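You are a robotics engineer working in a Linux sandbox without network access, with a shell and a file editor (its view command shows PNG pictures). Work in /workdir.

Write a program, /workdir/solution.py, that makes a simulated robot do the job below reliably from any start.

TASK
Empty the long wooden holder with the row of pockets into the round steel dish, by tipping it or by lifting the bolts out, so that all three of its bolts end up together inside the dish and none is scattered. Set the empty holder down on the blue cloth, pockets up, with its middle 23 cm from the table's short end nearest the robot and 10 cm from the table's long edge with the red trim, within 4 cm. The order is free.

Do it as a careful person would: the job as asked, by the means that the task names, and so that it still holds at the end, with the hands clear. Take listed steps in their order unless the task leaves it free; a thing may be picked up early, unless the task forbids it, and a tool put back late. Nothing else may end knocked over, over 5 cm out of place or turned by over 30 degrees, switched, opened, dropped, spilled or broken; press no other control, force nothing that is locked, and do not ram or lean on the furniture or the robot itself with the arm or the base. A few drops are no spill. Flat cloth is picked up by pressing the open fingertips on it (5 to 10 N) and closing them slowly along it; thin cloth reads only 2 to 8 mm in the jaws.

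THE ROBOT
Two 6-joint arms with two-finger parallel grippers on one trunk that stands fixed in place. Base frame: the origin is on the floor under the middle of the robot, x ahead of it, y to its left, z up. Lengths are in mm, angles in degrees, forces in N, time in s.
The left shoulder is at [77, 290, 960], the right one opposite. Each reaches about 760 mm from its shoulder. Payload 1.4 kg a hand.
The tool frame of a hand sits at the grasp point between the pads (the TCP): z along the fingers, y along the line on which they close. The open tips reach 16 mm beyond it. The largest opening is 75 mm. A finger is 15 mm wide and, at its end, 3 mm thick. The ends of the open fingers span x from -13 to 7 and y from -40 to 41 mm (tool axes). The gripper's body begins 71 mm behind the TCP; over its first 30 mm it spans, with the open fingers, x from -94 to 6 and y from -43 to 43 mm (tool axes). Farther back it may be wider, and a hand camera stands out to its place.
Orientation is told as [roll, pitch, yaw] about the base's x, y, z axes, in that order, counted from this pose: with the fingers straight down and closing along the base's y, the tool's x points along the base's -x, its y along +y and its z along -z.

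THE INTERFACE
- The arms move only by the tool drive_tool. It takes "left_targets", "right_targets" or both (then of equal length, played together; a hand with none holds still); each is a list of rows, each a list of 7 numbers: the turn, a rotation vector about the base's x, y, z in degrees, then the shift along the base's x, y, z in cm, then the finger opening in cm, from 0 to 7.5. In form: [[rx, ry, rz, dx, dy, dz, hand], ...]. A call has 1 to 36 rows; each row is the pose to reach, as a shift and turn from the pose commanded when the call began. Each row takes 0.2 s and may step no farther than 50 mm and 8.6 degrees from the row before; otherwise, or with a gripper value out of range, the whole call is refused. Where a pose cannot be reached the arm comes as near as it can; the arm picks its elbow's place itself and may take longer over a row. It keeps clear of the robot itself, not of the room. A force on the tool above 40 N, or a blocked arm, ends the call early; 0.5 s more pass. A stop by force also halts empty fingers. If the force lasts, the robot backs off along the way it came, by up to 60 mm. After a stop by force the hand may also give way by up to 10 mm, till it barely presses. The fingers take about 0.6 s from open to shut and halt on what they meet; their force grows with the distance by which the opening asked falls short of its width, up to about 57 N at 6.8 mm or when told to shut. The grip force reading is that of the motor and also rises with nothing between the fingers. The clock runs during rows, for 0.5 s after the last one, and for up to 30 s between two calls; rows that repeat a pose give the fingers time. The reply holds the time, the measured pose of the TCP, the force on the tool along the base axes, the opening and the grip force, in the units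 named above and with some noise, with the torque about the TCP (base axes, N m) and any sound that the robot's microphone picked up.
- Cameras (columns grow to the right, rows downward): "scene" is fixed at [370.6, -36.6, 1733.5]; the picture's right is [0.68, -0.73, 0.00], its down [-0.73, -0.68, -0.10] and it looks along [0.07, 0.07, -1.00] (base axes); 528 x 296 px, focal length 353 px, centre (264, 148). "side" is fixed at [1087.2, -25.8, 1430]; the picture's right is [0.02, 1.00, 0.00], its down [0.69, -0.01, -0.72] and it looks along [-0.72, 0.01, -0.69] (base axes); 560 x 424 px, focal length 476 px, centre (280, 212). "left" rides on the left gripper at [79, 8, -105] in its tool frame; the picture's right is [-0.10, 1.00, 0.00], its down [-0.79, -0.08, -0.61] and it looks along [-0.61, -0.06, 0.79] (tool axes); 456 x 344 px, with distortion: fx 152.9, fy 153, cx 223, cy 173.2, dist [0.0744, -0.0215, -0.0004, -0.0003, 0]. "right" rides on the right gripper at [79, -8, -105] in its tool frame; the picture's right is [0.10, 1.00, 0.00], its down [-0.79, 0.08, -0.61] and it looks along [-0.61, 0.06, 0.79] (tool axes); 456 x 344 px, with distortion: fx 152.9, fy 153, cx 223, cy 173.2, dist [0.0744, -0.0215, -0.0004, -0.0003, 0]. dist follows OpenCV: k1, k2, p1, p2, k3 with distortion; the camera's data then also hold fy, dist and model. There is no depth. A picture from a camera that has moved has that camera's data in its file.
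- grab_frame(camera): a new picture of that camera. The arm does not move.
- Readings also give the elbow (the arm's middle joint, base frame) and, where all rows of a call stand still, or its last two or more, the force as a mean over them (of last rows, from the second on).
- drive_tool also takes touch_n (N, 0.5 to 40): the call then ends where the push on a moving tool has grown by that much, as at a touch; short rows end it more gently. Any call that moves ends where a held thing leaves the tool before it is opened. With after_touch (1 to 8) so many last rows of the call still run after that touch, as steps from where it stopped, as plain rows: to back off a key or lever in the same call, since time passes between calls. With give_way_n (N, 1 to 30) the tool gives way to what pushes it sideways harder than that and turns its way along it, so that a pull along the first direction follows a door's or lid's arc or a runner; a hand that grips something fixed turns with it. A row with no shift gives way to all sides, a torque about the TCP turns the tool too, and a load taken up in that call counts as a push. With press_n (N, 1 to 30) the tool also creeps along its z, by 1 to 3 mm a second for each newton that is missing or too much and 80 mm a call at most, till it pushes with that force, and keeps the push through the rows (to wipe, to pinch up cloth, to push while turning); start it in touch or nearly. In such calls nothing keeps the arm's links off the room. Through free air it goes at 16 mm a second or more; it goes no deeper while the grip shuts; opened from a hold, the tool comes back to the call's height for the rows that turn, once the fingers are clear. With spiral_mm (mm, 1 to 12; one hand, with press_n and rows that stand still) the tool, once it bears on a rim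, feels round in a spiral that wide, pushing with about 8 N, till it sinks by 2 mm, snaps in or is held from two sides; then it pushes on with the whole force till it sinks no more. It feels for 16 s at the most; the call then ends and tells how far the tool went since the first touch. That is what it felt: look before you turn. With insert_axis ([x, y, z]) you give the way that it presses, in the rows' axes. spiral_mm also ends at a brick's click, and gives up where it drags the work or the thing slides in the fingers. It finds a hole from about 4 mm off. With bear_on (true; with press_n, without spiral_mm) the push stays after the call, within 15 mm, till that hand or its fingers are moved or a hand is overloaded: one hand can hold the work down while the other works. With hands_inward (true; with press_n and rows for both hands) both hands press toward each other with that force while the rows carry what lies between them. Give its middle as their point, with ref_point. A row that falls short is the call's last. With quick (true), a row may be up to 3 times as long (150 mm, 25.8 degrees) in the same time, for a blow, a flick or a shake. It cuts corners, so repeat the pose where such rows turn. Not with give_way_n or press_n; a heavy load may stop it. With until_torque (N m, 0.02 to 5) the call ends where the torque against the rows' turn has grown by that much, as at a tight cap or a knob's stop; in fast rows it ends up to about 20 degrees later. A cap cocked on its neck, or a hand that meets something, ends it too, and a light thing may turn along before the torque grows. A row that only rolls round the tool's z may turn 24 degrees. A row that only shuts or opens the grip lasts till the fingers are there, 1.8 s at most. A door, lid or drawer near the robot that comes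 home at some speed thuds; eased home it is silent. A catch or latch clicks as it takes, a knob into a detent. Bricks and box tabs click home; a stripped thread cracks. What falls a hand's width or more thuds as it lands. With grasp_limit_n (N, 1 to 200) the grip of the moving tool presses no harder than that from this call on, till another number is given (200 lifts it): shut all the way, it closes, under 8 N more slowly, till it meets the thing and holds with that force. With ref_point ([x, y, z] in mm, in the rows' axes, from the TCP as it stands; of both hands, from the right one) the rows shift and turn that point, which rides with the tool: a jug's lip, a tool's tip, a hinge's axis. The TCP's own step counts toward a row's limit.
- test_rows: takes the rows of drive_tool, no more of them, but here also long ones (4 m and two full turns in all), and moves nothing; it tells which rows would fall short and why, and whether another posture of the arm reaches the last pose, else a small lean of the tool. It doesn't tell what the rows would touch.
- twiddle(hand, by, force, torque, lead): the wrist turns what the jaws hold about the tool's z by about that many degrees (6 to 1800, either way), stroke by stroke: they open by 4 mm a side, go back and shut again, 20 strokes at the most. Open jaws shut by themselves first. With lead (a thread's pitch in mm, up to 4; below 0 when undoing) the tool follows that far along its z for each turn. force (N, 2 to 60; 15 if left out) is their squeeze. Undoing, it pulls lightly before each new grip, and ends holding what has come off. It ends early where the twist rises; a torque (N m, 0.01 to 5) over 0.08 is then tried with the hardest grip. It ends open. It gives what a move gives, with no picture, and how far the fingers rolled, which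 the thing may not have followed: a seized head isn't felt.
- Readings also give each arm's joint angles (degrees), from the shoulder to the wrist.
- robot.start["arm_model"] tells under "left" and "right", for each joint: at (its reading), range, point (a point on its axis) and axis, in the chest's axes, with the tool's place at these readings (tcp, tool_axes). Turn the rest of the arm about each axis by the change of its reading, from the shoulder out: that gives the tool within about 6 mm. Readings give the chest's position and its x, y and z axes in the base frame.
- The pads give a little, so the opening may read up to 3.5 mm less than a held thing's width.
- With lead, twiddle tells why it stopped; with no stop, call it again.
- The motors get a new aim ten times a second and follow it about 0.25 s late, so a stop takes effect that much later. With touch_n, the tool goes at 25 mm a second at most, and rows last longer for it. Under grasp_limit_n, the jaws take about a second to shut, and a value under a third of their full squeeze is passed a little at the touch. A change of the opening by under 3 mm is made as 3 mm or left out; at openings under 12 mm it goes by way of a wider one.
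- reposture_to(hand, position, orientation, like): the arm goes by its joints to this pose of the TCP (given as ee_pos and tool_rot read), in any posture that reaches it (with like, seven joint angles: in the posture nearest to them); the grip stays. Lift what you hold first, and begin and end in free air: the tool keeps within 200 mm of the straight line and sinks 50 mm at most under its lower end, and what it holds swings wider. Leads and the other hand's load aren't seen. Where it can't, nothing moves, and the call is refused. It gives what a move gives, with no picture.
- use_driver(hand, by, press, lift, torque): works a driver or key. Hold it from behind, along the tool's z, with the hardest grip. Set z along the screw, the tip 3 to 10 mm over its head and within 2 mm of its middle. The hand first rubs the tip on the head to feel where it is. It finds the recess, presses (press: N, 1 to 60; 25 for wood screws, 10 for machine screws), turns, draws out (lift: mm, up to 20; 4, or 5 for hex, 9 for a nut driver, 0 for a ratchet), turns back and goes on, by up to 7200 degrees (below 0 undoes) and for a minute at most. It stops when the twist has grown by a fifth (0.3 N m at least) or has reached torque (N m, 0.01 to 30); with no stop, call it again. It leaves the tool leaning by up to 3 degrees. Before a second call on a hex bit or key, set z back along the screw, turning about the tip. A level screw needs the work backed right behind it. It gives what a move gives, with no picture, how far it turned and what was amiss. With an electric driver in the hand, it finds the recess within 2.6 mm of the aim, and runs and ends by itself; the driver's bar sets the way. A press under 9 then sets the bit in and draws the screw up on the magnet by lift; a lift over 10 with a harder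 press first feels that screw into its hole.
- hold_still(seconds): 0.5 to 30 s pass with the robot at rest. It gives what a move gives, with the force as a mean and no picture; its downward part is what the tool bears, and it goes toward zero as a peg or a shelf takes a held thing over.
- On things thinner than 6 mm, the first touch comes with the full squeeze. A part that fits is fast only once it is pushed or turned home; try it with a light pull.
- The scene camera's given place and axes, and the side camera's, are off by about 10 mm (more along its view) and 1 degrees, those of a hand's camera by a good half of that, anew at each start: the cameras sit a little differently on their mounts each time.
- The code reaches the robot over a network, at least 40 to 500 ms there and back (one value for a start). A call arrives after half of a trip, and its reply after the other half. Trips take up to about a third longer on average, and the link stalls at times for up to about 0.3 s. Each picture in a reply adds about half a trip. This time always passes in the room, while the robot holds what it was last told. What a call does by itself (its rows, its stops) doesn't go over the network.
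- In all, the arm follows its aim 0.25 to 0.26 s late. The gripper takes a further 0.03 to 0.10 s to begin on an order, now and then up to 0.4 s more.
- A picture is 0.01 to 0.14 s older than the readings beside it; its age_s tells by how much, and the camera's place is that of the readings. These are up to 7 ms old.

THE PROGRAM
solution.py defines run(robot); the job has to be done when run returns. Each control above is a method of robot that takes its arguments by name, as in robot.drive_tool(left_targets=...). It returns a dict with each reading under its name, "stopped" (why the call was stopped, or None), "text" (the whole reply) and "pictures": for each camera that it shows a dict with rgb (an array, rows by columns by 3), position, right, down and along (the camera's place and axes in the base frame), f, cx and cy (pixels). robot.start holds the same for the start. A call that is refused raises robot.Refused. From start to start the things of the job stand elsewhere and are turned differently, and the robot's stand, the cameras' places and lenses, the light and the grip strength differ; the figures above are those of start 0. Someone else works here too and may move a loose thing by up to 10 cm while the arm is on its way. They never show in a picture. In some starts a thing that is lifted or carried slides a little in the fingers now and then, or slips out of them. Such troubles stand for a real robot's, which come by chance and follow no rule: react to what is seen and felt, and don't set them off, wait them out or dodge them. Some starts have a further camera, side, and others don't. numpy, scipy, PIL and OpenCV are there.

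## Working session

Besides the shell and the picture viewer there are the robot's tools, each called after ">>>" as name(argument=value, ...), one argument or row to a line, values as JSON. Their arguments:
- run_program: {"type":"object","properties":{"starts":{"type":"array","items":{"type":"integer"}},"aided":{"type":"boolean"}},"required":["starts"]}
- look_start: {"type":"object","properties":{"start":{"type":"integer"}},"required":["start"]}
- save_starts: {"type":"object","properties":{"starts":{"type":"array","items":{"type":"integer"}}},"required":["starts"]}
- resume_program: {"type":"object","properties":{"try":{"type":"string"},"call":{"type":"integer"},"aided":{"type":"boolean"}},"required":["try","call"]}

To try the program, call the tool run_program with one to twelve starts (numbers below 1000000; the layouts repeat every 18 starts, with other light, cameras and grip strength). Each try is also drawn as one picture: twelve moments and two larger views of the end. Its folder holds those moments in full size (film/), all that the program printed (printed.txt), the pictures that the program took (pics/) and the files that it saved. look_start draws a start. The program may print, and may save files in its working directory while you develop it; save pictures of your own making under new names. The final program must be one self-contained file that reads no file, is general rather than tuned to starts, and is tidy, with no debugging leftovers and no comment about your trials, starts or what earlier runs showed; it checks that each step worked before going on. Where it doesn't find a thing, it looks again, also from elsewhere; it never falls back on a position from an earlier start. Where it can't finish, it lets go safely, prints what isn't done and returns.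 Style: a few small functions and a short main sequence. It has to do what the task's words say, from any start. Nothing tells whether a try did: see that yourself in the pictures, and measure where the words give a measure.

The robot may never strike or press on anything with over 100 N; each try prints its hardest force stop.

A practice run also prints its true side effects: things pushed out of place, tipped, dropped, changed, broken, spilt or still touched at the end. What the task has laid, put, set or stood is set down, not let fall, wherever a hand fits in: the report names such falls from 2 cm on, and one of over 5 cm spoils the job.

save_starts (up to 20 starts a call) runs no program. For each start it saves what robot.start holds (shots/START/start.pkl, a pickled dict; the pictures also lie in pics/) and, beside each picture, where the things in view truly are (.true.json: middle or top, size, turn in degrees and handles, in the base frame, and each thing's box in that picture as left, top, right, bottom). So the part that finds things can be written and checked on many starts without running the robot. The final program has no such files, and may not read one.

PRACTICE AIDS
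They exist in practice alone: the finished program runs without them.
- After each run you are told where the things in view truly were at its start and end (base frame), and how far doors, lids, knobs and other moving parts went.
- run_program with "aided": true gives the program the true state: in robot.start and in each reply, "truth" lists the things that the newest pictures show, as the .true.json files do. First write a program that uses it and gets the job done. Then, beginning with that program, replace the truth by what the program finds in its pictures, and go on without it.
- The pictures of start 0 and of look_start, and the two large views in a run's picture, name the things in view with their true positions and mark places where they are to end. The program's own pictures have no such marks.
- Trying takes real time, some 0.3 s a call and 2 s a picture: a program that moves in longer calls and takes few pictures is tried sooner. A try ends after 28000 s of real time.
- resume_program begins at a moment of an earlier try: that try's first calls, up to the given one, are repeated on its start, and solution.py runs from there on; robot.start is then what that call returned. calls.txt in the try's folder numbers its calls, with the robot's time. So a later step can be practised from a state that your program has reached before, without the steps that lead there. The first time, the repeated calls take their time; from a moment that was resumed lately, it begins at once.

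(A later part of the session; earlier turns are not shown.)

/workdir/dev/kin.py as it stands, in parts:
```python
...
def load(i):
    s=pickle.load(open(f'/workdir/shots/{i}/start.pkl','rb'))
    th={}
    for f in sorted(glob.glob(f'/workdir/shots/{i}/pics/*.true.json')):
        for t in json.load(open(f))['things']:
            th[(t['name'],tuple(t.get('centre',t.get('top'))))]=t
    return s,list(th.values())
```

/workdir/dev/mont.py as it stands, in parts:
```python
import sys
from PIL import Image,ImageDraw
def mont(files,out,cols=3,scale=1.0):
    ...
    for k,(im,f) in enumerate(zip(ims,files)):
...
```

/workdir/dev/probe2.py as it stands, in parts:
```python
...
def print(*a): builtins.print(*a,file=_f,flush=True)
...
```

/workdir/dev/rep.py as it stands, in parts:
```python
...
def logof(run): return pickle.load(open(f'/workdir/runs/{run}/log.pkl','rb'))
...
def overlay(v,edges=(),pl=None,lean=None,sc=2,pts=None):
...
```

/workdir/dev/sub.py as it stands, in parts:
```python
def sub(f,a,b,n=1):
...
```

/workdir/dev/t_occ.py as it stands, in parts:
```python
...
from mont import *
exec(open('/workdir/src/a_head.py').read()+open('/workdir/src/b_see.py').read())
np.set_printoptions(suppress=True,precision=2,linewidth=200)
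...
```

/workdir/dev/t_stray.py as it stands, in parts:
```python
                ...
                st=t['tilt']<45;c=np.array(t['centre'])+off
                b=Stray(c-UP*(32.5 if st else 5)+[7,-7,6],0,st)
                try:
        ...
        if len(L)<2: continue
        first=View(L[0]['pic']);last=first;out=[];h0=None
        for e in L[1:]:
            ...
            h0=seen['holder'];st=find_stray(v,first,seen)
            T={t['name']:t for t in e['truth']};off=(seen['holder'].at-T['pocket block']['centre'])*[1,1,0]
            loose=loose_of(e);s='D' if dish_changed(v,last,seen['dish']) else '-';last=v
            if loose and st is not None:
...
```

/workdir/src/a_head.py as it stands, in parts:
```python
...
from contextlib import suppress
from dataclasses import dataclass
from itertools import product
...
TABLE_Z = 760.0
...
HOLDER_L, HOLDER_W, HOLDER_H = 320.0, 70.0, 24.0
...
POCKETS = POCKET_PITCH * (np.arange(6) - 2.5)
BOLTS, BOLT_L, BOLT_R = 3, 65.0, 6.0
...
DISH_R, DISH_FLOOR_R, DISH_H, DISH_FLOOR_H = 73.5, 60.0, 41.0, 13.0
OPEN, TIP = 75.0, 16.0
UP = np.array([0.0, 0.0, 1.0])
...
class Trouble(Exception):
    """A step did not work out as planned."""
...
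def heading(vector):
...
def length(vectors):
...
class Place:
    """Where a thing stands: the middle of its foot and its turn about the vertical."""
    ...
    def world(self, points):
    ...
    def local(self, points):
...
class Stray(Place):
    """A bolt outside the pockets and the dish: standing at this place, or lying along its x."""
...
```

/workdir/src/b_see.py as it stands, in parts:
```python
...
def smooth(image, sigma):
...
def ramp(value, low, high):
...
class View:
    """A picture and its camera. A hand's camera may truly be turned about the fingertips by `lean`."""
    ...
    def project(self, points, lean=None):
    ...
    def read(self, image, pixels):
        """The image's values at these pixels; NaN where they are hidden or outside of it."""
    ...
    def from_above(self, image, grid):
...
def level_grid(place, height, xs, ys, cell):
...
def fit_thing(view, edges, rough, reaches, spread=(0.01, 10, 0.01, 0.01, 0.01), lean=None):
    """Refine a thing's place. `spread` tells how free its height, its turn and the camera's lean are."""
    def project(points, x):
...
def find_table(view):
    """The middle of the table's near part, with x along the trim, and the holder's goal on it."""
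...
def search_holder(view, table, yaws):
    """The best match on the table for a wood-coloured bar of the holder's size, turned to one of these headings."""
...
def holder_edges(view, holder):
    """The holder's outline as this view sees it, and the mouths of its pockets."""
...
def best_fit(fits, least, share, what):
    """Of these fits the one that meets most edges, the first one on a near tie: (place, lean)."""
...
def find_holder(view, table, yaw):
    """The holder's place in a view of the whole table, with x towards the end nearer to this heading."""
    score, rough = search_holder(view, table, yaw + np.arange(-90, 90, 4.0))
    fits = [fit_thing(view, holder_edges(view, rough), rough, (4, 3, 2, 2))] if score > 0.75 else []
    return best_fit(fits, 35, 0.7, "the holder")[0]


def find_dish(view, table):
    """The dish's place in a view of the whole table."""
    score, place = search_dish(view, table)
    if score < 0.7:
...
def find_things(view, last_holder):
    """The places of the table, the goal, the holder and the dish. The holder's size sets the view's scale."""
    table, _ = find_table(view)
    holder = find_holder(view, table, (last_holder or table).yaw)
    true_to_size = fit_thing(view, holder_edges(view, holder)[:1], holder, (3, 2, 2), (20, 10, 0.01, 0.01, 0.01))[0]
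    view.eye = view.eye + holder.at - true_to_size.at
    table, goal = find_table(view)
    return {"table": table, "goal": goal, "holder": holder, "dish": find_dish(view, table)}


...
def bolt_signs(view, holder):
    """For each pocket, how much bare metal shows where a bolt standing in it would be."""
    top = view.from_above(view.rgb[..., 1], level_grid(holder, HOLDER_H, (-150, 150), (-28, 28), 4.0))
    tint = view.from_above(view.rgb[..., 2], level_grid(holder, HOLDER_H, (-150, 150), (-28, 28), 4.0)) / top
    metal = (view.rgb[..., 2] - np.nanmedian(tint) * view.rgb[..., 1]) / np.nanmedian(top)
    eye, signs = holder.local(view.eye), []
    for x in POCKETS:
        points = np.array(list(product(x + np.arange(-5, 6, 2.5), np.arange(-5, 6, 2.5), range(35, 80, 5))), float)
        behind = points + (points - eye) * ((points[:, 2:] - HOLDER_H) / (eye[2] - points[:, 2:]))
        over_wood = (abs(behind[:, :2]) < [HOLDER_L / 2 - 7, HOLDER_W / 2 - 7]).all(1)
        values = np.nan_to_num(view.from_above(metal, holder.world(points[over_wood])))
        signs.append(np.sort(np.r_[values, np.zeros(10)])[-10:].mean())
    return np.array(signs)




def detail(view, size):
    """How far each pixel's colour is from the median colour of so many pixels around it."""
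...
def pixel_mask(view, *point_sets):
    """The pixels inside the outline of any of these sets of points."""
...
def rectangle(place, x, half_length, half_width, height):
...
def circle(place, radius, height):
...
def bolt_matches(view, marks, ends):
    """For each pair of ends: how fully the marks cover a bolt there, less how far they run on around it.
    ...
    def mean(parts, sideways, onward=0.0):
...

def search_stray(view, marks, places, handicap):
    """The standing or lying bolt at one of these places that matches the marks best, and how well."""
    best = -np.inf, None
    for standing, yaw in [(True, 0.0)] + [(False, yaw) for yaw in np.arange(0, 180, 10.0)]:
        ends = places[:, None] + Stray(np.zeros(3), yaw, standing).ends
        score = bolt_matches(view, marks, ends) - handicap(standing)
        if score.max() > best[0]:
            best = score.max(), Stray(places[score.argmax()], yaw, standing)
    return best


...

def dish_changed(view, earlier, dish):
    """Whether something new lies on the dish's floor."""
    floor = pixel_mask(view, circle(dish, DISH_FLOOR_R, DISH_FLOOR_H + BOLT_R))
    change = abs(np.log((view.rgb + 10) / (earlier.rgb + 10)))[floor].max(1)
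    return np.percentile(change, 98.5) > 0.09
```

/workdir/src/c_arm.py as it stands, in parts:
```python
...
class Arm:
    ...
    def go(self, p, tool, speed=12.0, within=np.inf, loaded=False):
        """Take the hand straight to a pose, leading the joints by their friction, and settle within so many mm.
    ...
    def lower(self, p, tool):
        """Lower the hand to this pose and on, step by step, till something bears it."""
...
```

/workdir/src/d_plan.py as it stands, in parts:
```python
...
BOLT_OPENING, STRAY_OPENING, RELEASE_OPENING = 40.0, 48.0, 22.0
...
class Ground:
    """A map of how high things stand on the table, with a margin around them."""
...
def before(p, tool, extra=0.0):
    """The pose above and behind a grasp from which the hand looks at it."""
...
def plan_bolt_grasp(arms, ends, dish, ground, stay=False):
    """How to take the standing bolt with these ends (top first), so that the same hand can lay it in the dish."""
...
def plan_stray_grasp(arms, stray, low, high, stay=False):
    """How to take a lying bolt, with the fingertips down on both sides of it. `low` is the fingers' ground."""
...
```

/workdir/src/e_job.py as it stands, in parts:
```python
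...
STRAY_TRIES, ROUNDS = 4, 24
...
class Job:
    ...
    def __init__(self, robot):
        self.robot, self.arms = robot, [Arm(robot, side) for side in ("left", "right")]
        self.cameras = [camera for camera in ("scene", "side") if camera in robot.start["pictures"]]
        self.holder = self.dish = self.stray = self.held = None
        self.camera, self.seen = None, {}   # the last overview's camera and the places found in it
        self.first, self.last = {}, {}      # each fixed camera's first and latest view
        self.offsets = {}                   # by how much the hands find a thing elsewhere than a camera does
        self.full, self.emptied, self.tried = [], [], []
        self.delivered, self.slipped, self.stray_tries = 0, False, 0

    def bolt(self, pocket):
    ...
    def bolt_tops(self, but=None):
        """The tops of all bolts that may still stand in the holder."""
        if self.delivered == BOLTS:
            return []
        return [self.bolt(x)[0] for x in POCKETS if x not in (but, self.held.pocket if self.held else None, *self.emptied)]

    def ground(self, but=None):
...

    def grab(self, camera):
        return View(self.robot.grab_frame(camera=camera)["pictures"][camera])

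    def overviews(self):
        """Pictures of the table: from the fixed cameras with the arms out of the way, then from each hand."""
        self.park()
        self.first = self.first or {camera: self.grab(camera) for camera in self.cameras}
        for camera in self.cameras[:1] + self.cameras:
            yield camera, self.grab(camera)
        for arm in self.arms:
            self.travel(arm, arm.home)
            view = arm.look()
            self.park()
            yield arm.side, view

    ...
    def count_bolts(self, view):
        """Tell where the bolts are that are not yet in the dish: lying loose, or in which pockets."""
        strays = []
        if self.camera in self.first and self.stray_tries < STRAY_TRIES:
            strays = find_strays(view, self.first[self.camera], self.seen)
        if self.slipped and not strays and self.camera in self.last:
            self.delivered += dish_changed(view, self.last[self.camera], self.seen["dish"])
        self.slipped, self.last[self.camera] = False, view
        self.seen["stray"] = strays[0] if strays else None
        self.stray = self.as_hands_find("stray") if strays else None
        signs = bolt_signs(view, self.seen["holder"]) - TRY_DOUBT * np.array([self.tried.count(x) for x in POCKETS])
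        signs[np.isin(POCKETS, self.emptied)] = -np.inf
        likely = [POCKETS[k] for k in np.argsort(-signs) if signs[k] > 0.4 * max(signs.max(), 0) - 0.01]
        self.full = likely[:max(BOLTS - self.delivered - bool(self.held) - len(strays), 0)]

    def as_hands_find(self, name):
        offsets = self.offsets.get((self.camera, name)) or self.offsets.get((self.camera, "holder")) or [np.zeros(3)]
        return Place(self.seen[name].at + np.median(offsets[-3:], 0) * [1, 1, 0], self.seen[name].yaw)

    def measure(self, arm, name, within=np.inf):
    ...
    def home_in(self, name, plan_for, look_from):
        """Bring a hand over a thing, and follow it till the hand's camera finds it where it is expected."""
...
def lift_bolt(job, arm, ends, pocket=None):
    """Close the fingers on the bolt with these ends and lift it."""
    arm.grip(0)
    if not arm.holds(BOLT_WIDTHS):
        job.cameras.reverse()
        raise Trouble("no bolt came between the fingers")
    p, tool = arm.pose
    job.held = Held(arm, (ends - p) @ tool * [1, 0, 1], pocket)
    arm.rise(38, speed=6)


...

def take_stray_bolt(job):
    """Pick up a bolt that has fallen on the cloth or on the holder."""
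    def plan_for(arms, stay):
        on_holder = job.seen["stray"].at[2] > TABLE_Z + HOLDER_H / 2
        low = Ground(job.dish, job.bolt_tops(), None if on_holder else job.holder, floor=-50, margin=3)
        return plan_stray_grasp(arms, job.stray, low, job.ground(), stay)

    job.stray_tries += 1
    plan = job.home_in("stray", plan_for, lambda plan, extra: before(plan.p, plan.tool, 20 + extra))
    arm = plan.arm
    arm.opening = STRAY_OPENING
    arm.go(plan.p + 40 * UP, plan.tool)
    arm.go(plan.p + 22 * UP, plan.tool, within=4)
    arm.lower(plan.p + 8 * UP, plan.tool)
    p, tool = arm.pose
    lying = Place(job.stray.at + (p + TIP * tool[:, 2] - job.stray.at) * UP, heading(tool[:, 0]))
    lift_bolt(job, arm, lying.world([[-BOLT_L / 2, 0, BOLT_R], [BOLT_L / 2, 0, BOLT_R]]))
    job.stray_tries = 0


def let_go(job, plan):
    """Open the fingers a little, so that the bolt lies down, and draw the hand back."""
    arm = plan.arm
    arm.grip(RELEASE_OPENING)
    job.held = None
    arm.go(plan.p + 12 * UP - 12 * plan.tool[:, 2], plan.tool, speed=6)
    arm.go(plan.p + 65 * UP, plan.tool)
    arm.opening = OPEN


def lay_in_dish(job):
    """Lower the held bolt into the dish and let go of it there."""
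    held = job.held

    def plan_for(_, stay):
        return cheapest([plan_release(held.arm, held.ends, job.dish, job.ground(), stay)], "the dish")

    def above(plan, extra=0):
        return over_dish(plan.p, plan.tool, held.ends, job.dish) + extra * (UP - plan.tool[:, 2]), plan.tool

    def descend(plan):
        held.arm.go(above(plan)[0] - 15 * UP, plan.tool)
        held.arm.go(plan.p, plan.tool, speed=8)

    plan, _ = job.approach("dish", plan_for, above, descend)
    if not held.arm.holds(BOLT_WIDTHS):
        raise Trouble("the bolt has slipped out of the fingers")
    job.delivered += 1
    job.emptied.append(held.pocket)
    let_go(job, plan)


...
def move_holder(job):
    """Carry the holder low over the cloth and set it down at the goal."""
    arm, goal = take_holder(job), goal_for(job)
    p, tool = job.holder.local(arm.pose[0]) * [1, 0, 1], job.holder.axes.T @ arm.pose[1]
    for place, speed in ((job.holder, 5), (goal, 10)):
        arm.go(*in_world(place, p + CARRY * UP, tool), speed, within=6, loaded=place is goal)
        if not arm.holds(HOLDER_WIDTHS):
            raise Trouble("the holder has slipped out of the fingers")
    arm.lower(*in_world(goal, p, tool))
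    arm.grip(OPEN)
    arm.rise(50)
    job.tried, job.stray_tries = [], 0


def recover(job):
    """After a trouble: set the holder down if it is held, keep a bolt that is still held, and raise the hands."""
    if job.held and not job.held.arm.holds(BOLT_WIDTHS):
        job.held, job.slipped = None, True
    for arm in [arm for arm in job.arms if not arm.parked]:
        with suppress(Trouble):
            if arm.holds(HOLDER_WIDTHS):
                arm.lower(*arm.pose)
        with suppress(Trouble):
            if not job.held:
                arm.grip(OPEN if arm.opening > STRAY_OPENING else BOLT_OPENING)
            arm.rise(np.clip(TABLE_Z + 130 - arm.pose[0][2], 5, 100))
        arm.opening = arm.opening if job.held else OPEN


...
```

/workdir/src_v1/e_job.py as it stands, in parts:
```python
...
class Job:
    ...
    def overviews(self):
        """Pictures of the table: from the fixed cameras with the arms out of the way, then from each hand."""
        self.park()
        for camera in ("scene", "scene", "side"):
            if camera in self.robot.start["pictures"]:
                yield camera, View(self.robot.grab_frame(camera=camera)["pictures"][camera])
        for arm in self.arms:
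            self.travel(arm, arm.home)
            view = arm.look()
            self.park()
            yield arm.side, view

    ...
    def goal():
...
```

```bash
cd /workdir && cat dev/sub.py && cat > /tmp/e1.py <<'EOF'
exec(open('/workdir/dev/sub.py').read())
import re
s=open('/workdir/src/b_see.py').read()
i=s.index('def search_stray'); j=s.index('def dish_changed')
s=s[:i]+'''def search_stray(view, marks, places, poses, handicap=0.0):
    """The bolt at one of these places, in one of these poses (yaw, standing), that matches the marks best."""
    best = -np.inf, None
    for yaw, standing in poses:
        ends = places[:, None] + Stray(np.zeros(3), yaw, standing).ends
        score = bolt_matches(view, marks, ends) - handicap + 0.03 * standing
        if score.max() > best[0]:
            best = score.max(), Stray(places[score.argmax()], yaw, standing)
    return best


class Watch:
    """What a fixed camera usually shows, so that a fallen bolt stands out against it."""

    def __init__(self, view):
        self.view, self.seen, self.usual = view, None, detail(view, 11)

    def update(self, view, seen):
        """Take in a new view. Returns the bolt that lies loose in it, or None, and whether the dish's load changed."""
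        now, dish = detail(view, 11), seen["dish"]
        for name, reach in (("holder", (HOLDER_L / 2 + 50, HOLDER_W / 2 + 50)), ("dish", (DISH_R + 40,) * 2)):
            old, new = (self.seen or seen)[name], seen[name]
            if length(new.at - old.at) + 2 * abs(new.yaw - old.yaw) > 6:
                self.usual = np.where(pixel_mask(view, rectangle(new, 0, *reach, 0)), now, self.usual)
        marks = ramp(now - 1.3 * cv2.dilate(self.usual, np.ones((3, 3))), 0.06, 0.25)
        floor = pixel_mask(view, circle(dish, DISH_FLOOR_R, DISH_FLOOR_H + BOLT_R))
        change = abs(np.log((view.rgb + 10) / (self.view.rgb + 10)))[floor].max(1)
        self.view, self.seen = view, seen
        return find_stray(view, marks, seen), np.percentile(change, 98.5) > 0.09


def find_stray(view, marks, seen):
    """The bolt that these marks show on the cloth or on the holder, or None."""
    table, holder, dish = seen["table"], seen["holder"], seen["dish"]
    bowl = np.vstack([circle(dish, DISH_R + 7, DISH_H), circle(dish, DISH_FLOOR_R + 7, 0)])
    marks = marks * pixel_mask(view, rectangle(table, 0, 385, 270, 0))
    marks *= ~pixel_mask(view, bowl, *(rectangle(holder, x, 9, 9, HOLDER_H) for x in POCKETS))
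    grid = level_grid(table, 0, (-390, 390), (-280, 280), 3.0).reshape(-1, 3)
    grid[(abs(holder.local(grid)[:, :2]) < [HOLDER_L / 2, HOLDER_W / 2]).all(1), 2] += HOLDER_H
    places = grid[view.from_above(smooth(marks, 3), grid + 15 * UP) > 0.06]
    if not len(places):
        return None
    score, stray = search_stray(view, marks, places, [(0.0, True)] + [(yaw, False) for yaw in range(0, 180, 10)])
    return stray if score > 0.13 else None


def measure_stray(view, _, believed):
    """A loose bolt's place in a close view from a hand, and that view's lean."""
    steps = np.array(list(product(range(-24, 25, 2), range(-24, 25, 2), range(-8, 9, 4))), float)
    poses = [(believed.yaw + by, believed.standing) for by in ([0] if believed.standing else range(-20, 21, 5))]
    doubt = (length(steps * [1, 1, 2]) / 70) ** 2
    score, stray = search_stray(view, ramp(detail(view, 41), 0.1, 0.45), believed.at + steps, poses, doubt)
    if score < 0.1:
        raise Trouble("the loose bolt is not in sight")
    return stray, view.lean
'''
s=s.replace('np.array(signs)\n\n\n\n\n','np.array(signs)\n\n\n')
open('/workdir/src/b_see.py','w').write(s)
EOF
python3 /tmp/e1.py
python3 - <<'EOF'
s=open('/workdir/dev/t_stray.py').read()
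s=s.replace("b=Stray(c-UP*(32.5 if st else 5)+[7,-7,6],0,st)","b=Stray(c-UP*(32.5 if st else 5)+[7,-7,3],t['yaw']+8,st)")
i=s.index("        first=View(L[0]['pic'])");j=s.index("            T={t['name']:t for t in e['truth']};off")
s=s[:i]+"""        W=Watch(View(L[0]['pic']));out=[];h=None
        for e in L[1:]:
            v=View(e['pic'])
            try: seen=find_things(v,h);h=seen['holder']
            except Trouble as t: out.append(str(t));continue
            st,ch=W.update(v,seen)
"""+s[j:]
s=s.replace("s='D' if dish_changed(v,last,seen['dish']) else '-';last=v","s='D' if ch else '-'")
open('/workdir/dev/t_stray.py','w').write(s)
EOF
cat dev/base.py; python3 dev/t_stray.py hand 011 2>&1 | cut -c1-120 | head -50
```

```text
def sub(f,a,b,n=1):
    f='/workdir/src/'+f if not f.startswith('/') else f
    s=open(f).read(); assert s.count(a)>=1,(f,a); open(f,'w').write(s.replace(a,b) if n==0 else s.replace(a,b,n))
import sys,time,glob,os,pickle;sys.path.insert(0,'/workdir/dev')
from kin import load
exec(''.join(open(f).read() for f in sorted(glob.glob('/workdir/src/[a-e]*.py'))))
np.set_printoptions(suppress=True,precision=1,linewidth=200)
def truth(i):
    s,th=load(i);T={t['name']:t for t in th}
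    class Rb: start=s
    arms=[Arm(Rb,h) for h in('left','right')]
    c=T['left end of the cloth'];tt=Place(np.array(c['top']),c['yaw']);goal=Place(tt.world([0,-110,0]),tt.yaw)
    b=T['pocket block'];h=Place(np.array(b['centre'])-12*UP,b['yaw']);d=Place(np.array(T['steel parts dish']['centre'])-21*UP)
    return s,arms,h,d,goal
s/011_start0 21 S S [ 9. -7. -1.] 8 0.0s
s/011_start0 23 S S [ 1. -3.  3.] 8 0.0s
s/011_start0 the loose bolt is not in sight
s/011_start0 37 S S [ 3.  5. -1.] 8 0.0s
s/011_start0 the loose bolt is not in sight
s/011_start0 39 S S [ 1. -1. -1.] 8 0.0s
s/011_start0 the loose bolt is not in sight
s/011_start0 50 S S [-5.  7. -1.] 8 0.0s
/011_start13 23 S S [  3. -13.  11.] 8 0.0s
/011_start13 33 S S [-3. -5. -1.] 8 0.0s
/011_start13 35 S S [25. -1.  7.] 8 0.0s
/011_start16 21 L L [ 11. -23.   4.] 18 0.1s
/011_start16 the loose bolt is not in sight
/011_start16 the loose bolt is not in sight
/011_start16 47 L L [ 23. -15.   4.] 8 0.1s
/011_start16 47 S S [-5.  1.  3.] 8 0.0s
/011_start16 49 L L [ 21. -15.   8.] 8 0.1s
/011_start16 49 S S [-1. -5.  3.] 8 0.0s
/011_start16 60 L L [  9. -19.   8.] 13 0.1s
/011_start16 60 S S [ -1. -25.   3.] 8 0.0s
s/011_start6 23 L L [11. -9.  4.] 28 0.1s
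s/011_start6 the loose bolt is not in sight
s/011_start6 the loose bolt is not in sight
s/011_start6 the loose bolt is not in sight
s/011_start6 the loose bolt is not in sight
s/011_start6 the loose bolt is not in sight
s/011_start6 50 L L [ 27. -13.   0.] 28 0.1s
s/011_start6 the loose bolt is not in sight
s/011_start6 the loose bolt is not in sight
s/011_start6 the loose bolt is not in sight
s/011_start6 64 L L [29. -5.  4.] 28 0.1s
```

```bash
cd /workdir && cat > /tmp/e2.py <<'EOF'
exec(open('/workdir/dev/sub.py').read())
E='e_job.py'
sub('a_head.py','from dataclasses import dataclass','from dataclasses import dataclass, replace')
sub(E,'''        self.first, self.last = {}, {}      # each fixed camera's first and latest view
''','''        self.watches = {}                   # one for each fixed camera
''')
sub(E,'''        self.delivered, self.slipped, self.stray_tries = 0, False, 0
''','''        self.delivered, self.stray_tries = 0, 0
        self.released = None                # how a bolt has left the fingers since the last overview
''')
sub(E,'''        """The tops of all bolts that may still stand in the holder."""
        if self.delivered == BOLTS:
            return []
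        return [self.bolt(x)[0] for x in POCKETS if x not in (but, self.held.pocket if self.held else None, *self.emptied)]
''','''        """The tops of all bolts that may still stand in the holder or beside it."""
        empty = (but, self.held and self.held.pocket, *self.emptied)
        tops = [self.bolt(x)[0] for x in POCKETS if x not in empty and self.delivered < BOLTS]
        return tops + ([self.stray.ends[0]] if self.stray and self.stray.standing and not self.held else [])
''')
sub(E,'''        self.first = self.first or {camera: self.grab(camera) for camera in self.cameras}
''','''        self.watches = self.watches or {camera: Watch(self.grab(camera)) for camera in self.cameras}
''')
s=open('/workdir/src/'+E).read()
i=s.index('        strays = []\n');j=s.index('        signs = bolt_signs')
s=s[:i]+'''        watch = self.watches.get(self.camera)
        self.seen["stray"], dish_changed = watch.update(view, self.seen) if watch else (None, False)
        self.stray = self.as_hands_find("stray") if self.seen["stray"] and self.stray_tries < STRAY_TRIES else None
        if not self.stray and (self.released == "laid" or self.released == "slipped" and dish_changed):
            self.delivered += 1
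        self.released = None
'''+s[j:]
s=s.replace("- bool(self.held) - len(strays), 0)]","- bool(self.held) - bool(self.stray), 0)]")
s=s.replace('''        return Place(self.seen[name].at + np.median(offsets[-3:], 0) * [1, 1, 0], self.seen[name].yaw)
''','''        return replace(self.seen[name], at=self.seen[name].at + np.median(offsets[-3:], 0) * [1, 1, 0])
''')
i=s.index('def take_stray_bolt');j=s.index('def let_go')
s=s[:i]+'''def take_stray_bolt(job):
    """Pick up a bolt that has fallen on the cloth or on the holder."""
    def plan_for(arms, stay):
        others = [job.bolt(x)[0] for x in job.full]
        if job.stray.standing:
            return plan_bolt_grasp(arms, job.stray.ends, job.dish, Ground(job.dish, others), stay)
        on_cloth = job.seen["stray"].at[2] < TABLE_Z + HOLDER_H / 2
        low = Ground(job.dish, others, job.holder if on_cloth else None, floor=-50, margin=3)
        return plan_stray_grasp(arms, job.stray, low, Ground(job.dish, others), stay)

    job.stray_tries += 1
    plan = job.home_in("stray", plan_for, lambda plan, extra: before(plan.p, plan.tool, 10 + extra))
    arm, stray = plan.arm, job.stray
    arm.opening = STRAY_OPENING
    arm.go(plan.p + 40 * UP, plan.tool)
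    arm.go(plan.p + 22 * UP, plan.tool, within=4)
    if stray.standing:
        arm.go(plan.p - 6 * UP, plan.tool, within=3)
    else:
        arm.lower(plan.p + 8 * UP, plan.tool)
        p, tool = arm.pose
        stray = Stray(stray.at + (p + TIP * tool[:, 2] - stray.at) * UP, heading(tool[:, 0]))
    lift_bolt(job, arm, stray.ends)
    job.stray_tries = 0


'''+s[j:]
s=s.replace('''    job.delivered += 1
    job.emptied.append(held.pocket)
''','''    job.released = "laid"
    job.emptied.append(held.pocket)
''')
s=s.replace("    job.tried, job.stray_tries = [], 0\n","    job.tried = []\n")
s=s.replace("        job.held, job.slipped = None, True\n","        job.held, job.released, job.emptied = None, \"slipped\", []\n")
open('/workdir/src/'+E,'w').write(s)
EOF
python3 /tmp/e2.py
echo '{"0":[[0,2,0.25],[1,2,0.4],[2,1,0.95]],"13":[[0,2,0.3],[2,2,0.5]],"6":[[0,2,0.45],[2,2,0.15]],"16":[[0,2,0.2],[2,2,0.35]]}' > dev/drops.json
dev/build.sh; python3 dev/t_stray.py scene 011 012 2>&1 | cut -c1-250
```

```text
1370 solution.py
011_start0 scene - - [S true tilt 0 err [-0.1  1.6  0.5]] - [S true tilt 0 err [2.8 1.5 0.5]] - [S true tilt 0 err [2.8 1.5 0.5]]
011_start0 side - [S true tilt 0 err [ 7.  -0.8  0.5]]
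011_start13 scene - - MISSED - MISSED - MISSED
011_start13 side - [L true tilt 0 err [-22.3  -4.5 -26. ]]
011_start16 scene - - [L true tilt 92 err [ 1.4 -1.8  1. ]] - [L true tilt 92 err [ 2.6 -0.7  1. ]] - [L true tilt 92 err [ 2.7 -0.6  1. ]]
011_start16 side the holder is not in sight the holder is not in sight
011_start6 scene - - [L true tilt 92 err [ 1.4 -1.6  1. ]] - [L true tilt 92 err [ 1.6 -1.5  1. ]] - [L true tilt 92 err [ 1.8 -1.4  1. ]]
011_start6 side - [L true tilt 92 err [ 7.9 -0.5  1. ]]
012_start47 scene - - - D -
012_start48 scene - D D D -
012_start49 scene - D D D -
012_start50 scene - D D D - -
012_start50 side D FALSE
012_start51 scene - D D D - -
012_start52 scene - D D D -
012_start53 scene - D D D -
012_start54 scene - D D D -
012_start55 scene - D D D -
012_start56 scene - D D D -
012_start57 scene - D D D - -
012_start58 scene - D D D -
```

```bash
cd /workdir && cat > /tmp/t.py <<'EOF'
exec(open('/workdir/dev/rep.py').read())
ims=[]
for r,cam in (('011_start13','scene'),('012_start50','side')):
    L=[e for e in logof(r) if e['cam']==cam];W=Watch(View(L[0]['pic']));h=None
    for e in L[1:]:
        v=View(e['pic']);seen=find_things(v,h);h=seen['holder'];T={t['name']:t for t in e['truth']}
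        st,ch=W.update(v,seen)
        print(r,e['n'],h.at,round(h.yaw,1),seen['dish'].at,T['pocket block']['centre'],T['pocket block']['yaw'],st)
        if cam=='side' or e is L[2]: ims.append(overlay(v,pts=v.project(st.ends) if st else None,sc=1))
mont(ims,'/workdir/dev/z.png',3,1)
EOF
python3 /tmp/t.py
```

```text
011_start13 5 [618.1 -99.4 760. ] -45.6 [711.5  -6.6 760. ] [632.0, -109.0, 772.0] -45.0 None
011_start13 21 [ 629.3 -110.8  760. ] -45.6 [723.1 -18.5 760. ] [632.0, -109.0, 772.0] -45.0 None
011_start13 44 [ 629.3 -110.8  760. ] -45.6 [723.1 -18.5 760. ] [632.0, -109.0, 772.0] -45.0 None
011_start13 45 [ 629.3 -110.8  760. ] -45.6 [723.1 -18.5 760. ] [632.0, -109.0, 772.0] -45.0 None
012_start50 79 [429.7 -94.  760. ] -45.1 [690.4  51.4 760. ] [441.0, -90.0, 772.0] -45.0 Stray(at=array([336.2,  39.1, 760. ]), yaw=160, standing=False)
```

View /workdir/dev/z.png

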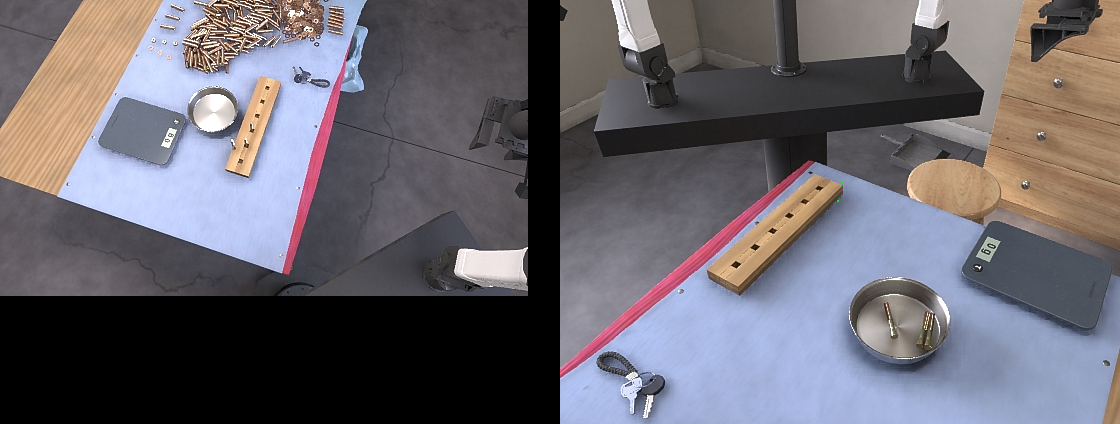

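```bash
cd /workdir && cat > /tmp/t.py <<'EOF'
exec(open('/workdir/dev/rep.py').read())
for r in sorted(glob.glob('/workdir/runs/0*_start*')):
    try: LL=pickle.load(open(r+'/log.pkl','rb'))
    except Exception: continue
    for cam in('scene','side'):
        L=[e for e in LL if e['cam']==cam]
        if len(L)<2: continue
        g=[np.log(e['pic']['rgb'].mean(2)+10).astype(np.float32) for e in L]
        sh=[np.array(cv2.phaseCorrelate(g[0],x)[0]) for x in g]
        pos=np.array([e['pic']['position'] for e in L]);al=np.array([e['pic']['along'] for e in L])
        if np.abs(sh).max()>0.3 or np.ptp(pos,axis=0).max()>0.01 or np.ptp(al,axis=0).max()>1e-4: print(r[-13:],cam,[e['n'] for e in L],*[s.round(1) for s in sh],np.ptp(pos,axis=0),np.ptp(al,axis=0))
EOF
python3 /tmp/t.py
```

```text
Traceback (most recent call last):
  File "/tmp/t.py", line 6, in <module>
    L=[e for e in LL if e['cam']==cam]
                        ~^^^^^^^
KeyError: 'cam'
```

```bash
cd /workdir && sed -i "s/e\['cam'\]==cam/e.get('cam')==cam/" /tmp/t.py && python3 /tmp/t.py
```

```text
Traceback (most recent call last):
  File "/tmp/t.py", line 6, in <module>
    L=[e for e in LL if e.get('cam')==cam]
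                        ^^^^^
AttributeError: 'list' object has no attribute 'get'
```

```bash
cd /workdir && sed -i "s/L=\[e for e in LL if e.get('cam')==cam\]/L=[e for e in LL if isinstance(e,dict) and e.get('cam')==cam]/" /tmp/t.py && python3 /tmp/t.py; cat > /tmp/t2.py <<'EOF'
exec(open('/workdir/dev/rep.py').read())
L=[e for e in logof('011_start13') if e['cam']=='scene']
for e in L:
    p=e['pic'];v=View(p);t,g=find_table(v);print(e['n'],p['position'],p['along'],p['f'],p['cx'],t.at,t.yaw,find_holder(v,t,t.yaw).at)
EOF
python3 /tmp/t2.py; grep survey runs/011_start13/log.txt | cut -c1-140
```

```text
s/012_start55 scene [3, 5, 27, 51, 74, 97] [-0. -0.] [ 0. -0.] [ 0.1 -0.1] [ 0.  -0.3] [-0.  -0.3] [-0.  -0.3] [0. 0. 0.] [0. 0. 0.]
3 [ 262.3   52.6 1653.1] [ 0.3 -0.2 -0.9] 333.7 264.0 [687.4 -84.3 760. ] -45.96198466075385 [618.1 -99.4 760. ]
5 [ 262.3   52.6 1653.1] [ 0.3 -0.2 -0.9] 333.7 264.0 [687.4 -84.3 760. ] -45.962043178295104 [618.1 -99.4 760. ]
21 [ 262.3   52.6 1653.1] [ 0.3 -0.2 -0.9] 333.7 264.0 [687.4 -84.3 760. ] -45.96281691472663 [618.1 -99.4 760. ]
44 [ 262.3   52.6 1653.1] [ 0.3 -0.2 -0.9] 333.7 264.0 [687.4 -84.3 760. ] -45.95893966816991 [618.1 -99.3 760. ]
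45 [ 262.3   52.6 1653.1] [ 0.3 -0.2 -0.9] 333.7 264.0 [687.3 -84.4 760. ] -45.959663261023906 [618.1 -99.4 760. ]
   6.9 survey scene holder [618.1 -99.4] -45.6 dish [711.5  -6.6] goal [434.1 -87.6] -46.1 full [-125, -75, -25] stray None delivered 0 (0.7
  43.0 survey scene holder [618.1 -99.4] -45.6 dish [714.6 -15.3] goal [434.5 -87.8] -46.1 full [-75, -25, -125] stray None delivered 0 (0.7
  64.8 survey side holder [ 624.8 -108. ] -45.0 dish [725.1 -12.8] goal [431.8 -91.1] -45.4 full [-25, -125, -75] stray None delivered 0 (0.
  93.1 survey scene holder [ 629.3 -110.8] -45.6 dish [723.1 -18.5] goal [434.6 -93.8] -46.0 full [-75, -25, 125] stray None delivered 0 (0.
  93.1 survey scene holder [ 629.3 -110.8] -45.6 dish [723.1 -18.5] goal [434.6 -93.8] -46.1 full [-75, -25, 125] stray None delivered 0 (0.
```

```bash
cd /workdir && cat dev/t_scene.py; time python3 dev/t_scene.py scene 2>&1 | tail -4; python3 dev/t_scene.py side 2>&1 | tail -4
```

```text
exec(open('/workdir/dev/base.py').read())
cam=sys.argv[1]
for i in sorted(int(x) for x in os.listdir('/workdir/shots') if x.isdigit()):
    s,arms,h,d,goal=truth(i)
    if cam not in s['pictures']: print(i,'no cam');continue
    v=View(s['pictures'][cam]);out=[]
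    try:
        table,g=find_table(v);out+=['goal',(g.at-goal.at)[:2],round(wrap(g.yaw-goal.yaw,180),1)]
        try: H=find_holder(v,table,table.yaw);out+=['holder',(H.at-h.at)[:2],'rel',((H.at-h.at)-(g.at-goal.at))[:2],(bolt_signs(v,H)*100).round().astype(int)]
        except Trouble as e: out+=['H!']
        try: D=find_dish(v,table);out+=['dish',(D.at-d.at)[:2]]
        except Trouble as e: out+=['D!']
    except Trouble as e: out+=[e]
    print(i,*out)
34 goal [2.5 5.7] 0.2 holder [0.6 0.3] rel [-1.9 -5.3] [24 19 21  3  3  3] dish [-5.2  3.1]
35 the table's end is not in sight
36 goal [  3.6 -11.1] -0.4 holder [ -0.2 -16.4] rel [-3.8 -5.3] [14 14 10  2  4  5] dish [ -4.6 -18.4]
37 goal [-0.3 -9.7] -0.3 holder [  1.4 -12.1] rel [ 1.7 -2.4] [33 29 22  3  4  3] dish [ 1.3 -4.2]
34 goal [12.3 13.5] -0.0 holder [5.4 7.2] rel [-6.9 -6.3] [ 9 18 10  2  1  2] dish [2.6 7.5]
35 goal [ 0.7 -1.6] -0.2 holder [-2.8 -7.7] rel [-3.5 -6.1] [18 20 15  1  3  4] dish [ 2.2 -8.9]
36 goal [-6.6  4.8] -0.2 holder [-12.7   1. ] rel [-6.1 -3.8] [16 22 28  2  4  3] dish [-9.8  3.6]
37 goal [16.8 -7.7] 0.3 H! dish [  4.7 -12. ]
real	0m16.122s
user	0m15.969s
sys	0m0.328s
```

```bash
cd /workdir && cat > dev/t_things.py <<'EOF'
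exec(open('/workdir/dev/rep.py').read())
cam=sys.argv[1];R=[]
def one(tag,pic,T):
    c=T['left end of the cloth'];goal=Place(Place(np.array(c['top']),c['yaw']).world([0,-110,0]),c['yaw'])
    h=np.array(T['pocket block']['centre']);d=np.array(T['steel parts dish']['centre']);res=[]
    for dy in(0,1.7):
        try: S=find_things(View(pic),Place(h,c['yaw']+dy))
        except Trouble as e: print(tag,e);return
        eh,eg,ed=S['holder'].at-h,S['goal'].at-goal.at,S['dish'].at-d
        res.append(np.r_[eh[:2],(eg-eh)[:2],(ed-eh)[:2]])
    e=length(res[0].reshape(3,2));j=abs(res[0]-res[1]).max();R.append([*e,j])
    if e[1]>13 or e[2]>13 or j>3: print(tag,res[0],'jump',round(j,1))
for i in sorted(int(x) for x in os.listdir('/workdir/shots') if x.isdigit()):
    s,th=load(i)
    if cam in s['pictures']: one(i,s['pictures'][cam],{t['name']:t for t in th})
for r in sorted(glob.glob('/workdir/runs/01[0-2]_start*')):
    LL=pickle.load(open(r+'/log.pkl','rb'));L=[e for e in LL if e['cam']==cam and e['truth']]
    for e in L[:1]+L[-1:]:
        T={t['name']:t for t in e['truth']}
        if all(k in T for k in('left end of the cloth','pocket block','steel parts dish')): one(r[-11:]+f" {e['n']}",e['pic'],T)
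R=np.array(R);print(len(R),'mean',R.mean(0),'max',R.max(0))
EOF
(python3 dev/t_things.py scene > /tmp/a.txt &  python3 dev/t_things.py side > /tmp/b.txt; wait); cat /tmp/a.txt; echo; cat /tmp/b.txt
```

```text
1 the table's end is not in sight
2 the table's end is not in sight
4 the table's end is not in sight
13 the table's end is not in sight
14 the table's end is not in sight
22 the table's end is not in sight
25 [  9.1 -24.7   2.5   8.4   2.7  -0.2] jump 5.8
27 the holder is not in sight
28 the table's end is not in sight
35 the table's end is not in sight
36 [ -0.1 -16.4   0.9   3.9   1.3  -0.8] jump 5.7
010_start13 99 [-8.9  9.7  9.8 -0.4  1.3 -6.8] jump 10.3
011_start13 45 [-2.7 -1.8 -0.9  6.8  1.8  0.3] jump 11.5
012_start58 3 [ 1.5 11.7  6.6  0.3  1.1 -0.6] jump 4.0
73 mean [15.3  6.4  3.7  0.7] max [36.9 10.  11.2 11.5]

0 [ 4.5  3.8  9.   6.4 -0.8  0.3] jump 3.3
2 [ 0.5  7.7 12.5  3.9  7.2 -1.9] jump 0.0
4 the table's end is not in sight
12 the holder is not in sight
15 [-12.9  -1.5   1.4   6.6   1.8   6.6] jump 5.7
16 the holder is not in sight
20 the table's end is not in sight
21 the holder is not in sight
22 [11.3  1.4 13.1  2.6 -1.1 -3.7] jump 4.0
27 [-6.3 10.5  7.8  4.2  4.7  0.8] jump 4.0
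31 the table's end is not in sight
32 [ 14.2  -9.4  -8.3  17.9 -14.5  10.8] jump 0.0
34 the holder is not in sight
37 the holder is not in sight
011_start16 4 the holder is not in sight
011_start16 45 the holder is not in sight
012_start49 4 the holder is not in sight
012_start49 4 the holder is not in sight
012_start52 4 the holder is not in sight
012_start52 4 the holder is not in sight
012_start57 4 [-5.3 10.6  1.3  7.8 -2.2  1.7] jump 5.0
012_start57 4 [-5.3 10.6  1.3  7.8 -2.2  1.7] jump 5.0
56 mean [10.6  8.2  5.8  0.8] max [24.2 19.7 18.1  5.7]
```

```bash
cd /workdir && cat > /tmp/e3.py <<'EOF'
exec(open('/workdir/dev/sub.py').read())
B='b_see.py'
sub(B,'''    """The holder's place in a view of the whole table, with x towards the end nearer to this heading."""
    score, rough = search_holder(view, table, yaw + np.arange(-90, 90, 4.0))
    fits = [fit_thing(view, holder_edges(view, rough), rough, (4, 3, 2, 2))] if score > 0.75 else []
    return best_fit(fits, 35, 0.7, "the holder")[0]
''','''    """The holder's place in a view of the whole table, with x towards the end nearer to this heading.

    Its height is left free, so that it matches in size.
    """
    score, rough = search_holder(view, table, yaw + np.arange(-90, 90, 4.0))
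    spread = (25, 10, 0.01, 0.01, 0.01)
    fits = [fit_thing(view, holder_edges(view, rough), rough, (7, 6, 4, 3, 2, 2), spread)] if score > 0.65 else []
    return best_fit(fits, 35, 0.7, "the holder")[0]
''')
sub(B,'''    true_to_size = fit_thing(view, holder_edges(view, holder)[:1], holder, (3, 2, 2), (20, 10, 0.01, 0.01, 0.01))[0]
    view.eye = view.eye + holder.at - true_to_size.at
''','''    ray = holder.at - view.eye
    shift = ray * (TABLE_Z - holder.at[2]) / ray[2]
    view.eye, holder.at = view.eye + shift, holder.at + shift
''')
EOF
python3 /tmp/e3.py; (python3 dev/t_things.py scene > /tmp/a.txt &  python3 dev/t_things.py side > /tmp/b.txt; wait); grep -v "table's end" /tmp/a.txt; echo; grep -v "table's end" /tmp/b.txt
```

```text
24 [ -7.2 -17.9   2.2   4.7  -6.5   1.9] jump 5.7
36 [ -1.9 -14.7   0.7   3.9   1.2  -0.8] jump 5.7
74 mean [14.9  6.3  3.9  0.3] max [34.7 10.  11.1  5.7]

22 [11.5  1.3 13.   2.6 -1.1 -3.6] jump 4.0
27 [-7.  12.3  8.   3.9  4.9  0.5] jump 4.0
37 the holder is not in sight
011_start16 4 [16.  -4.  11.   5.9 -1.6 -3.5] jump 5.7
66 mean [10.1  8.2  5.1  0.4] max [22.7 13.3 12.   5.7]
```

```bash
cd /workdir && cat > /tmp/e4.py <<'EOF'
exec(open('/workdir/dev/sub.py').read())
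B='b_see.py';E='e_job.py'
sub(B,'''    def __init__(self, view):
        self.view, self.seen, self.usual = view, None, detail(view, 11)
''','''    def __init__(self, view, seen):
        self.view, self.seen, self.usual = view, seen, detail(view, 11)
''')
sub(B,'''        for name, reach in (("holder", (HOLDER_L / 2 + 50, HOLDER_W / 2 + 50)), ("dish", (DISH_R + 40,) * 2)):
            old, new = (self.seen or seen)[name], seen[name]
            if length(new.at - old.at) + 2 * abs(new.yaw - old.yaw) > 6:
                self.usual = np.where(pixel_mask(view, rectangle(new, 0, *reach, 0)), now, self.usual)
''','''        for name, x, y in (("holder", HOLDER_L / 2, HOLDER_W / 2), ("dish", DISH_R, DISH_R)):
            old, new = self.seen[name], seen[name]
            if length(new.at - old.at) > 7 or name == "holder" and abs(new.yaw - old.yaw) > 2:
                self.usual = np.where(pixel_mask(view, rectangle(new, 0, x + 50, y + 50, 0)), now, self.usual)
''')
sub(E,'''        self.watches = self.watches or {camera: Watch(self.grab(camera)) for camera in self.cameras}
''','')
sub(E,'''        watch = self.watches.get(self.camera)
        self.seen["stray"], dish_changed = watch.update(view, self.seen) if watch else (None, False)
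''','''        watch = self.watches.setdefault(self.camera, Watch(view, self.seen))
        self.seen["stray"], dish_changed = (None, False) if view.on_hand else watch.update(view, self.seen)
''')
sub(E,'''        job.cameras.reverse()
''','')
sub(E,'''    def grab(self, camera):
        return View(self.robot.grab_frame(camera=camera)["pictures"][camera])

''','')
sub(E,'''            yield camera, self.grab(camera)
''','''            yield camera, View(self.robot.grab_frame(camera=camera)["pictures"][camera])
''')
sub('/workdir/dev/t_stray.py',"W=Watch(View(L[0]['pic']));out","W=None;out")
sub('/workdir/dev/t_stray.py',"st,ch=W.update","W=W or Watch(v,seen);st,ch=W.update")
EOF
python3 /tmp/e4.py; dev/build.sh; python3 dev/t_stray.py scene 011 010 2>&1 | grep scene| cut -c1-250
```

```text
1370 solution.py
010_start1 scene - D D - -
010_start13 scene - D - D -
010_start40 scene - - - - D D -
010_start43 scene - D D -
010_start44 scene - D D - - - - -
010_start46 scene - D D -
011_start0 scene - - [S true tilt 0 err [-0.1  1.6  0.5]] - [S true tilt 0 err [2.7 1.5 0.5]] - [S true tilt 0 err [2.7 1.5 0.5]]
011_start13 scene - - [S true tilt 0 err [-0.5  0.3  0.5]] - [S true tilt 0 err [-0.5  0.3  0.5]] - [S true tilt 0 err [-0.5  0.3  0.5]]
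011_start16 scene - - [L true tilt 92 err [ 1.4 -1.8  1. ]] - [L true tilt 92 err [ 2.6 -0.7  1. ]] - [L true tilt 92 err [ 2.7 -0.6  1. ]]
011_start6 scene - - [L true tilt 92 err [-0.8  0.5  1. ]] - [L true tilt 92 err [ 1.6 -1.5  1. ]] - [L true tilt 92 err [ 1.8 -1.4  1. ]]
```

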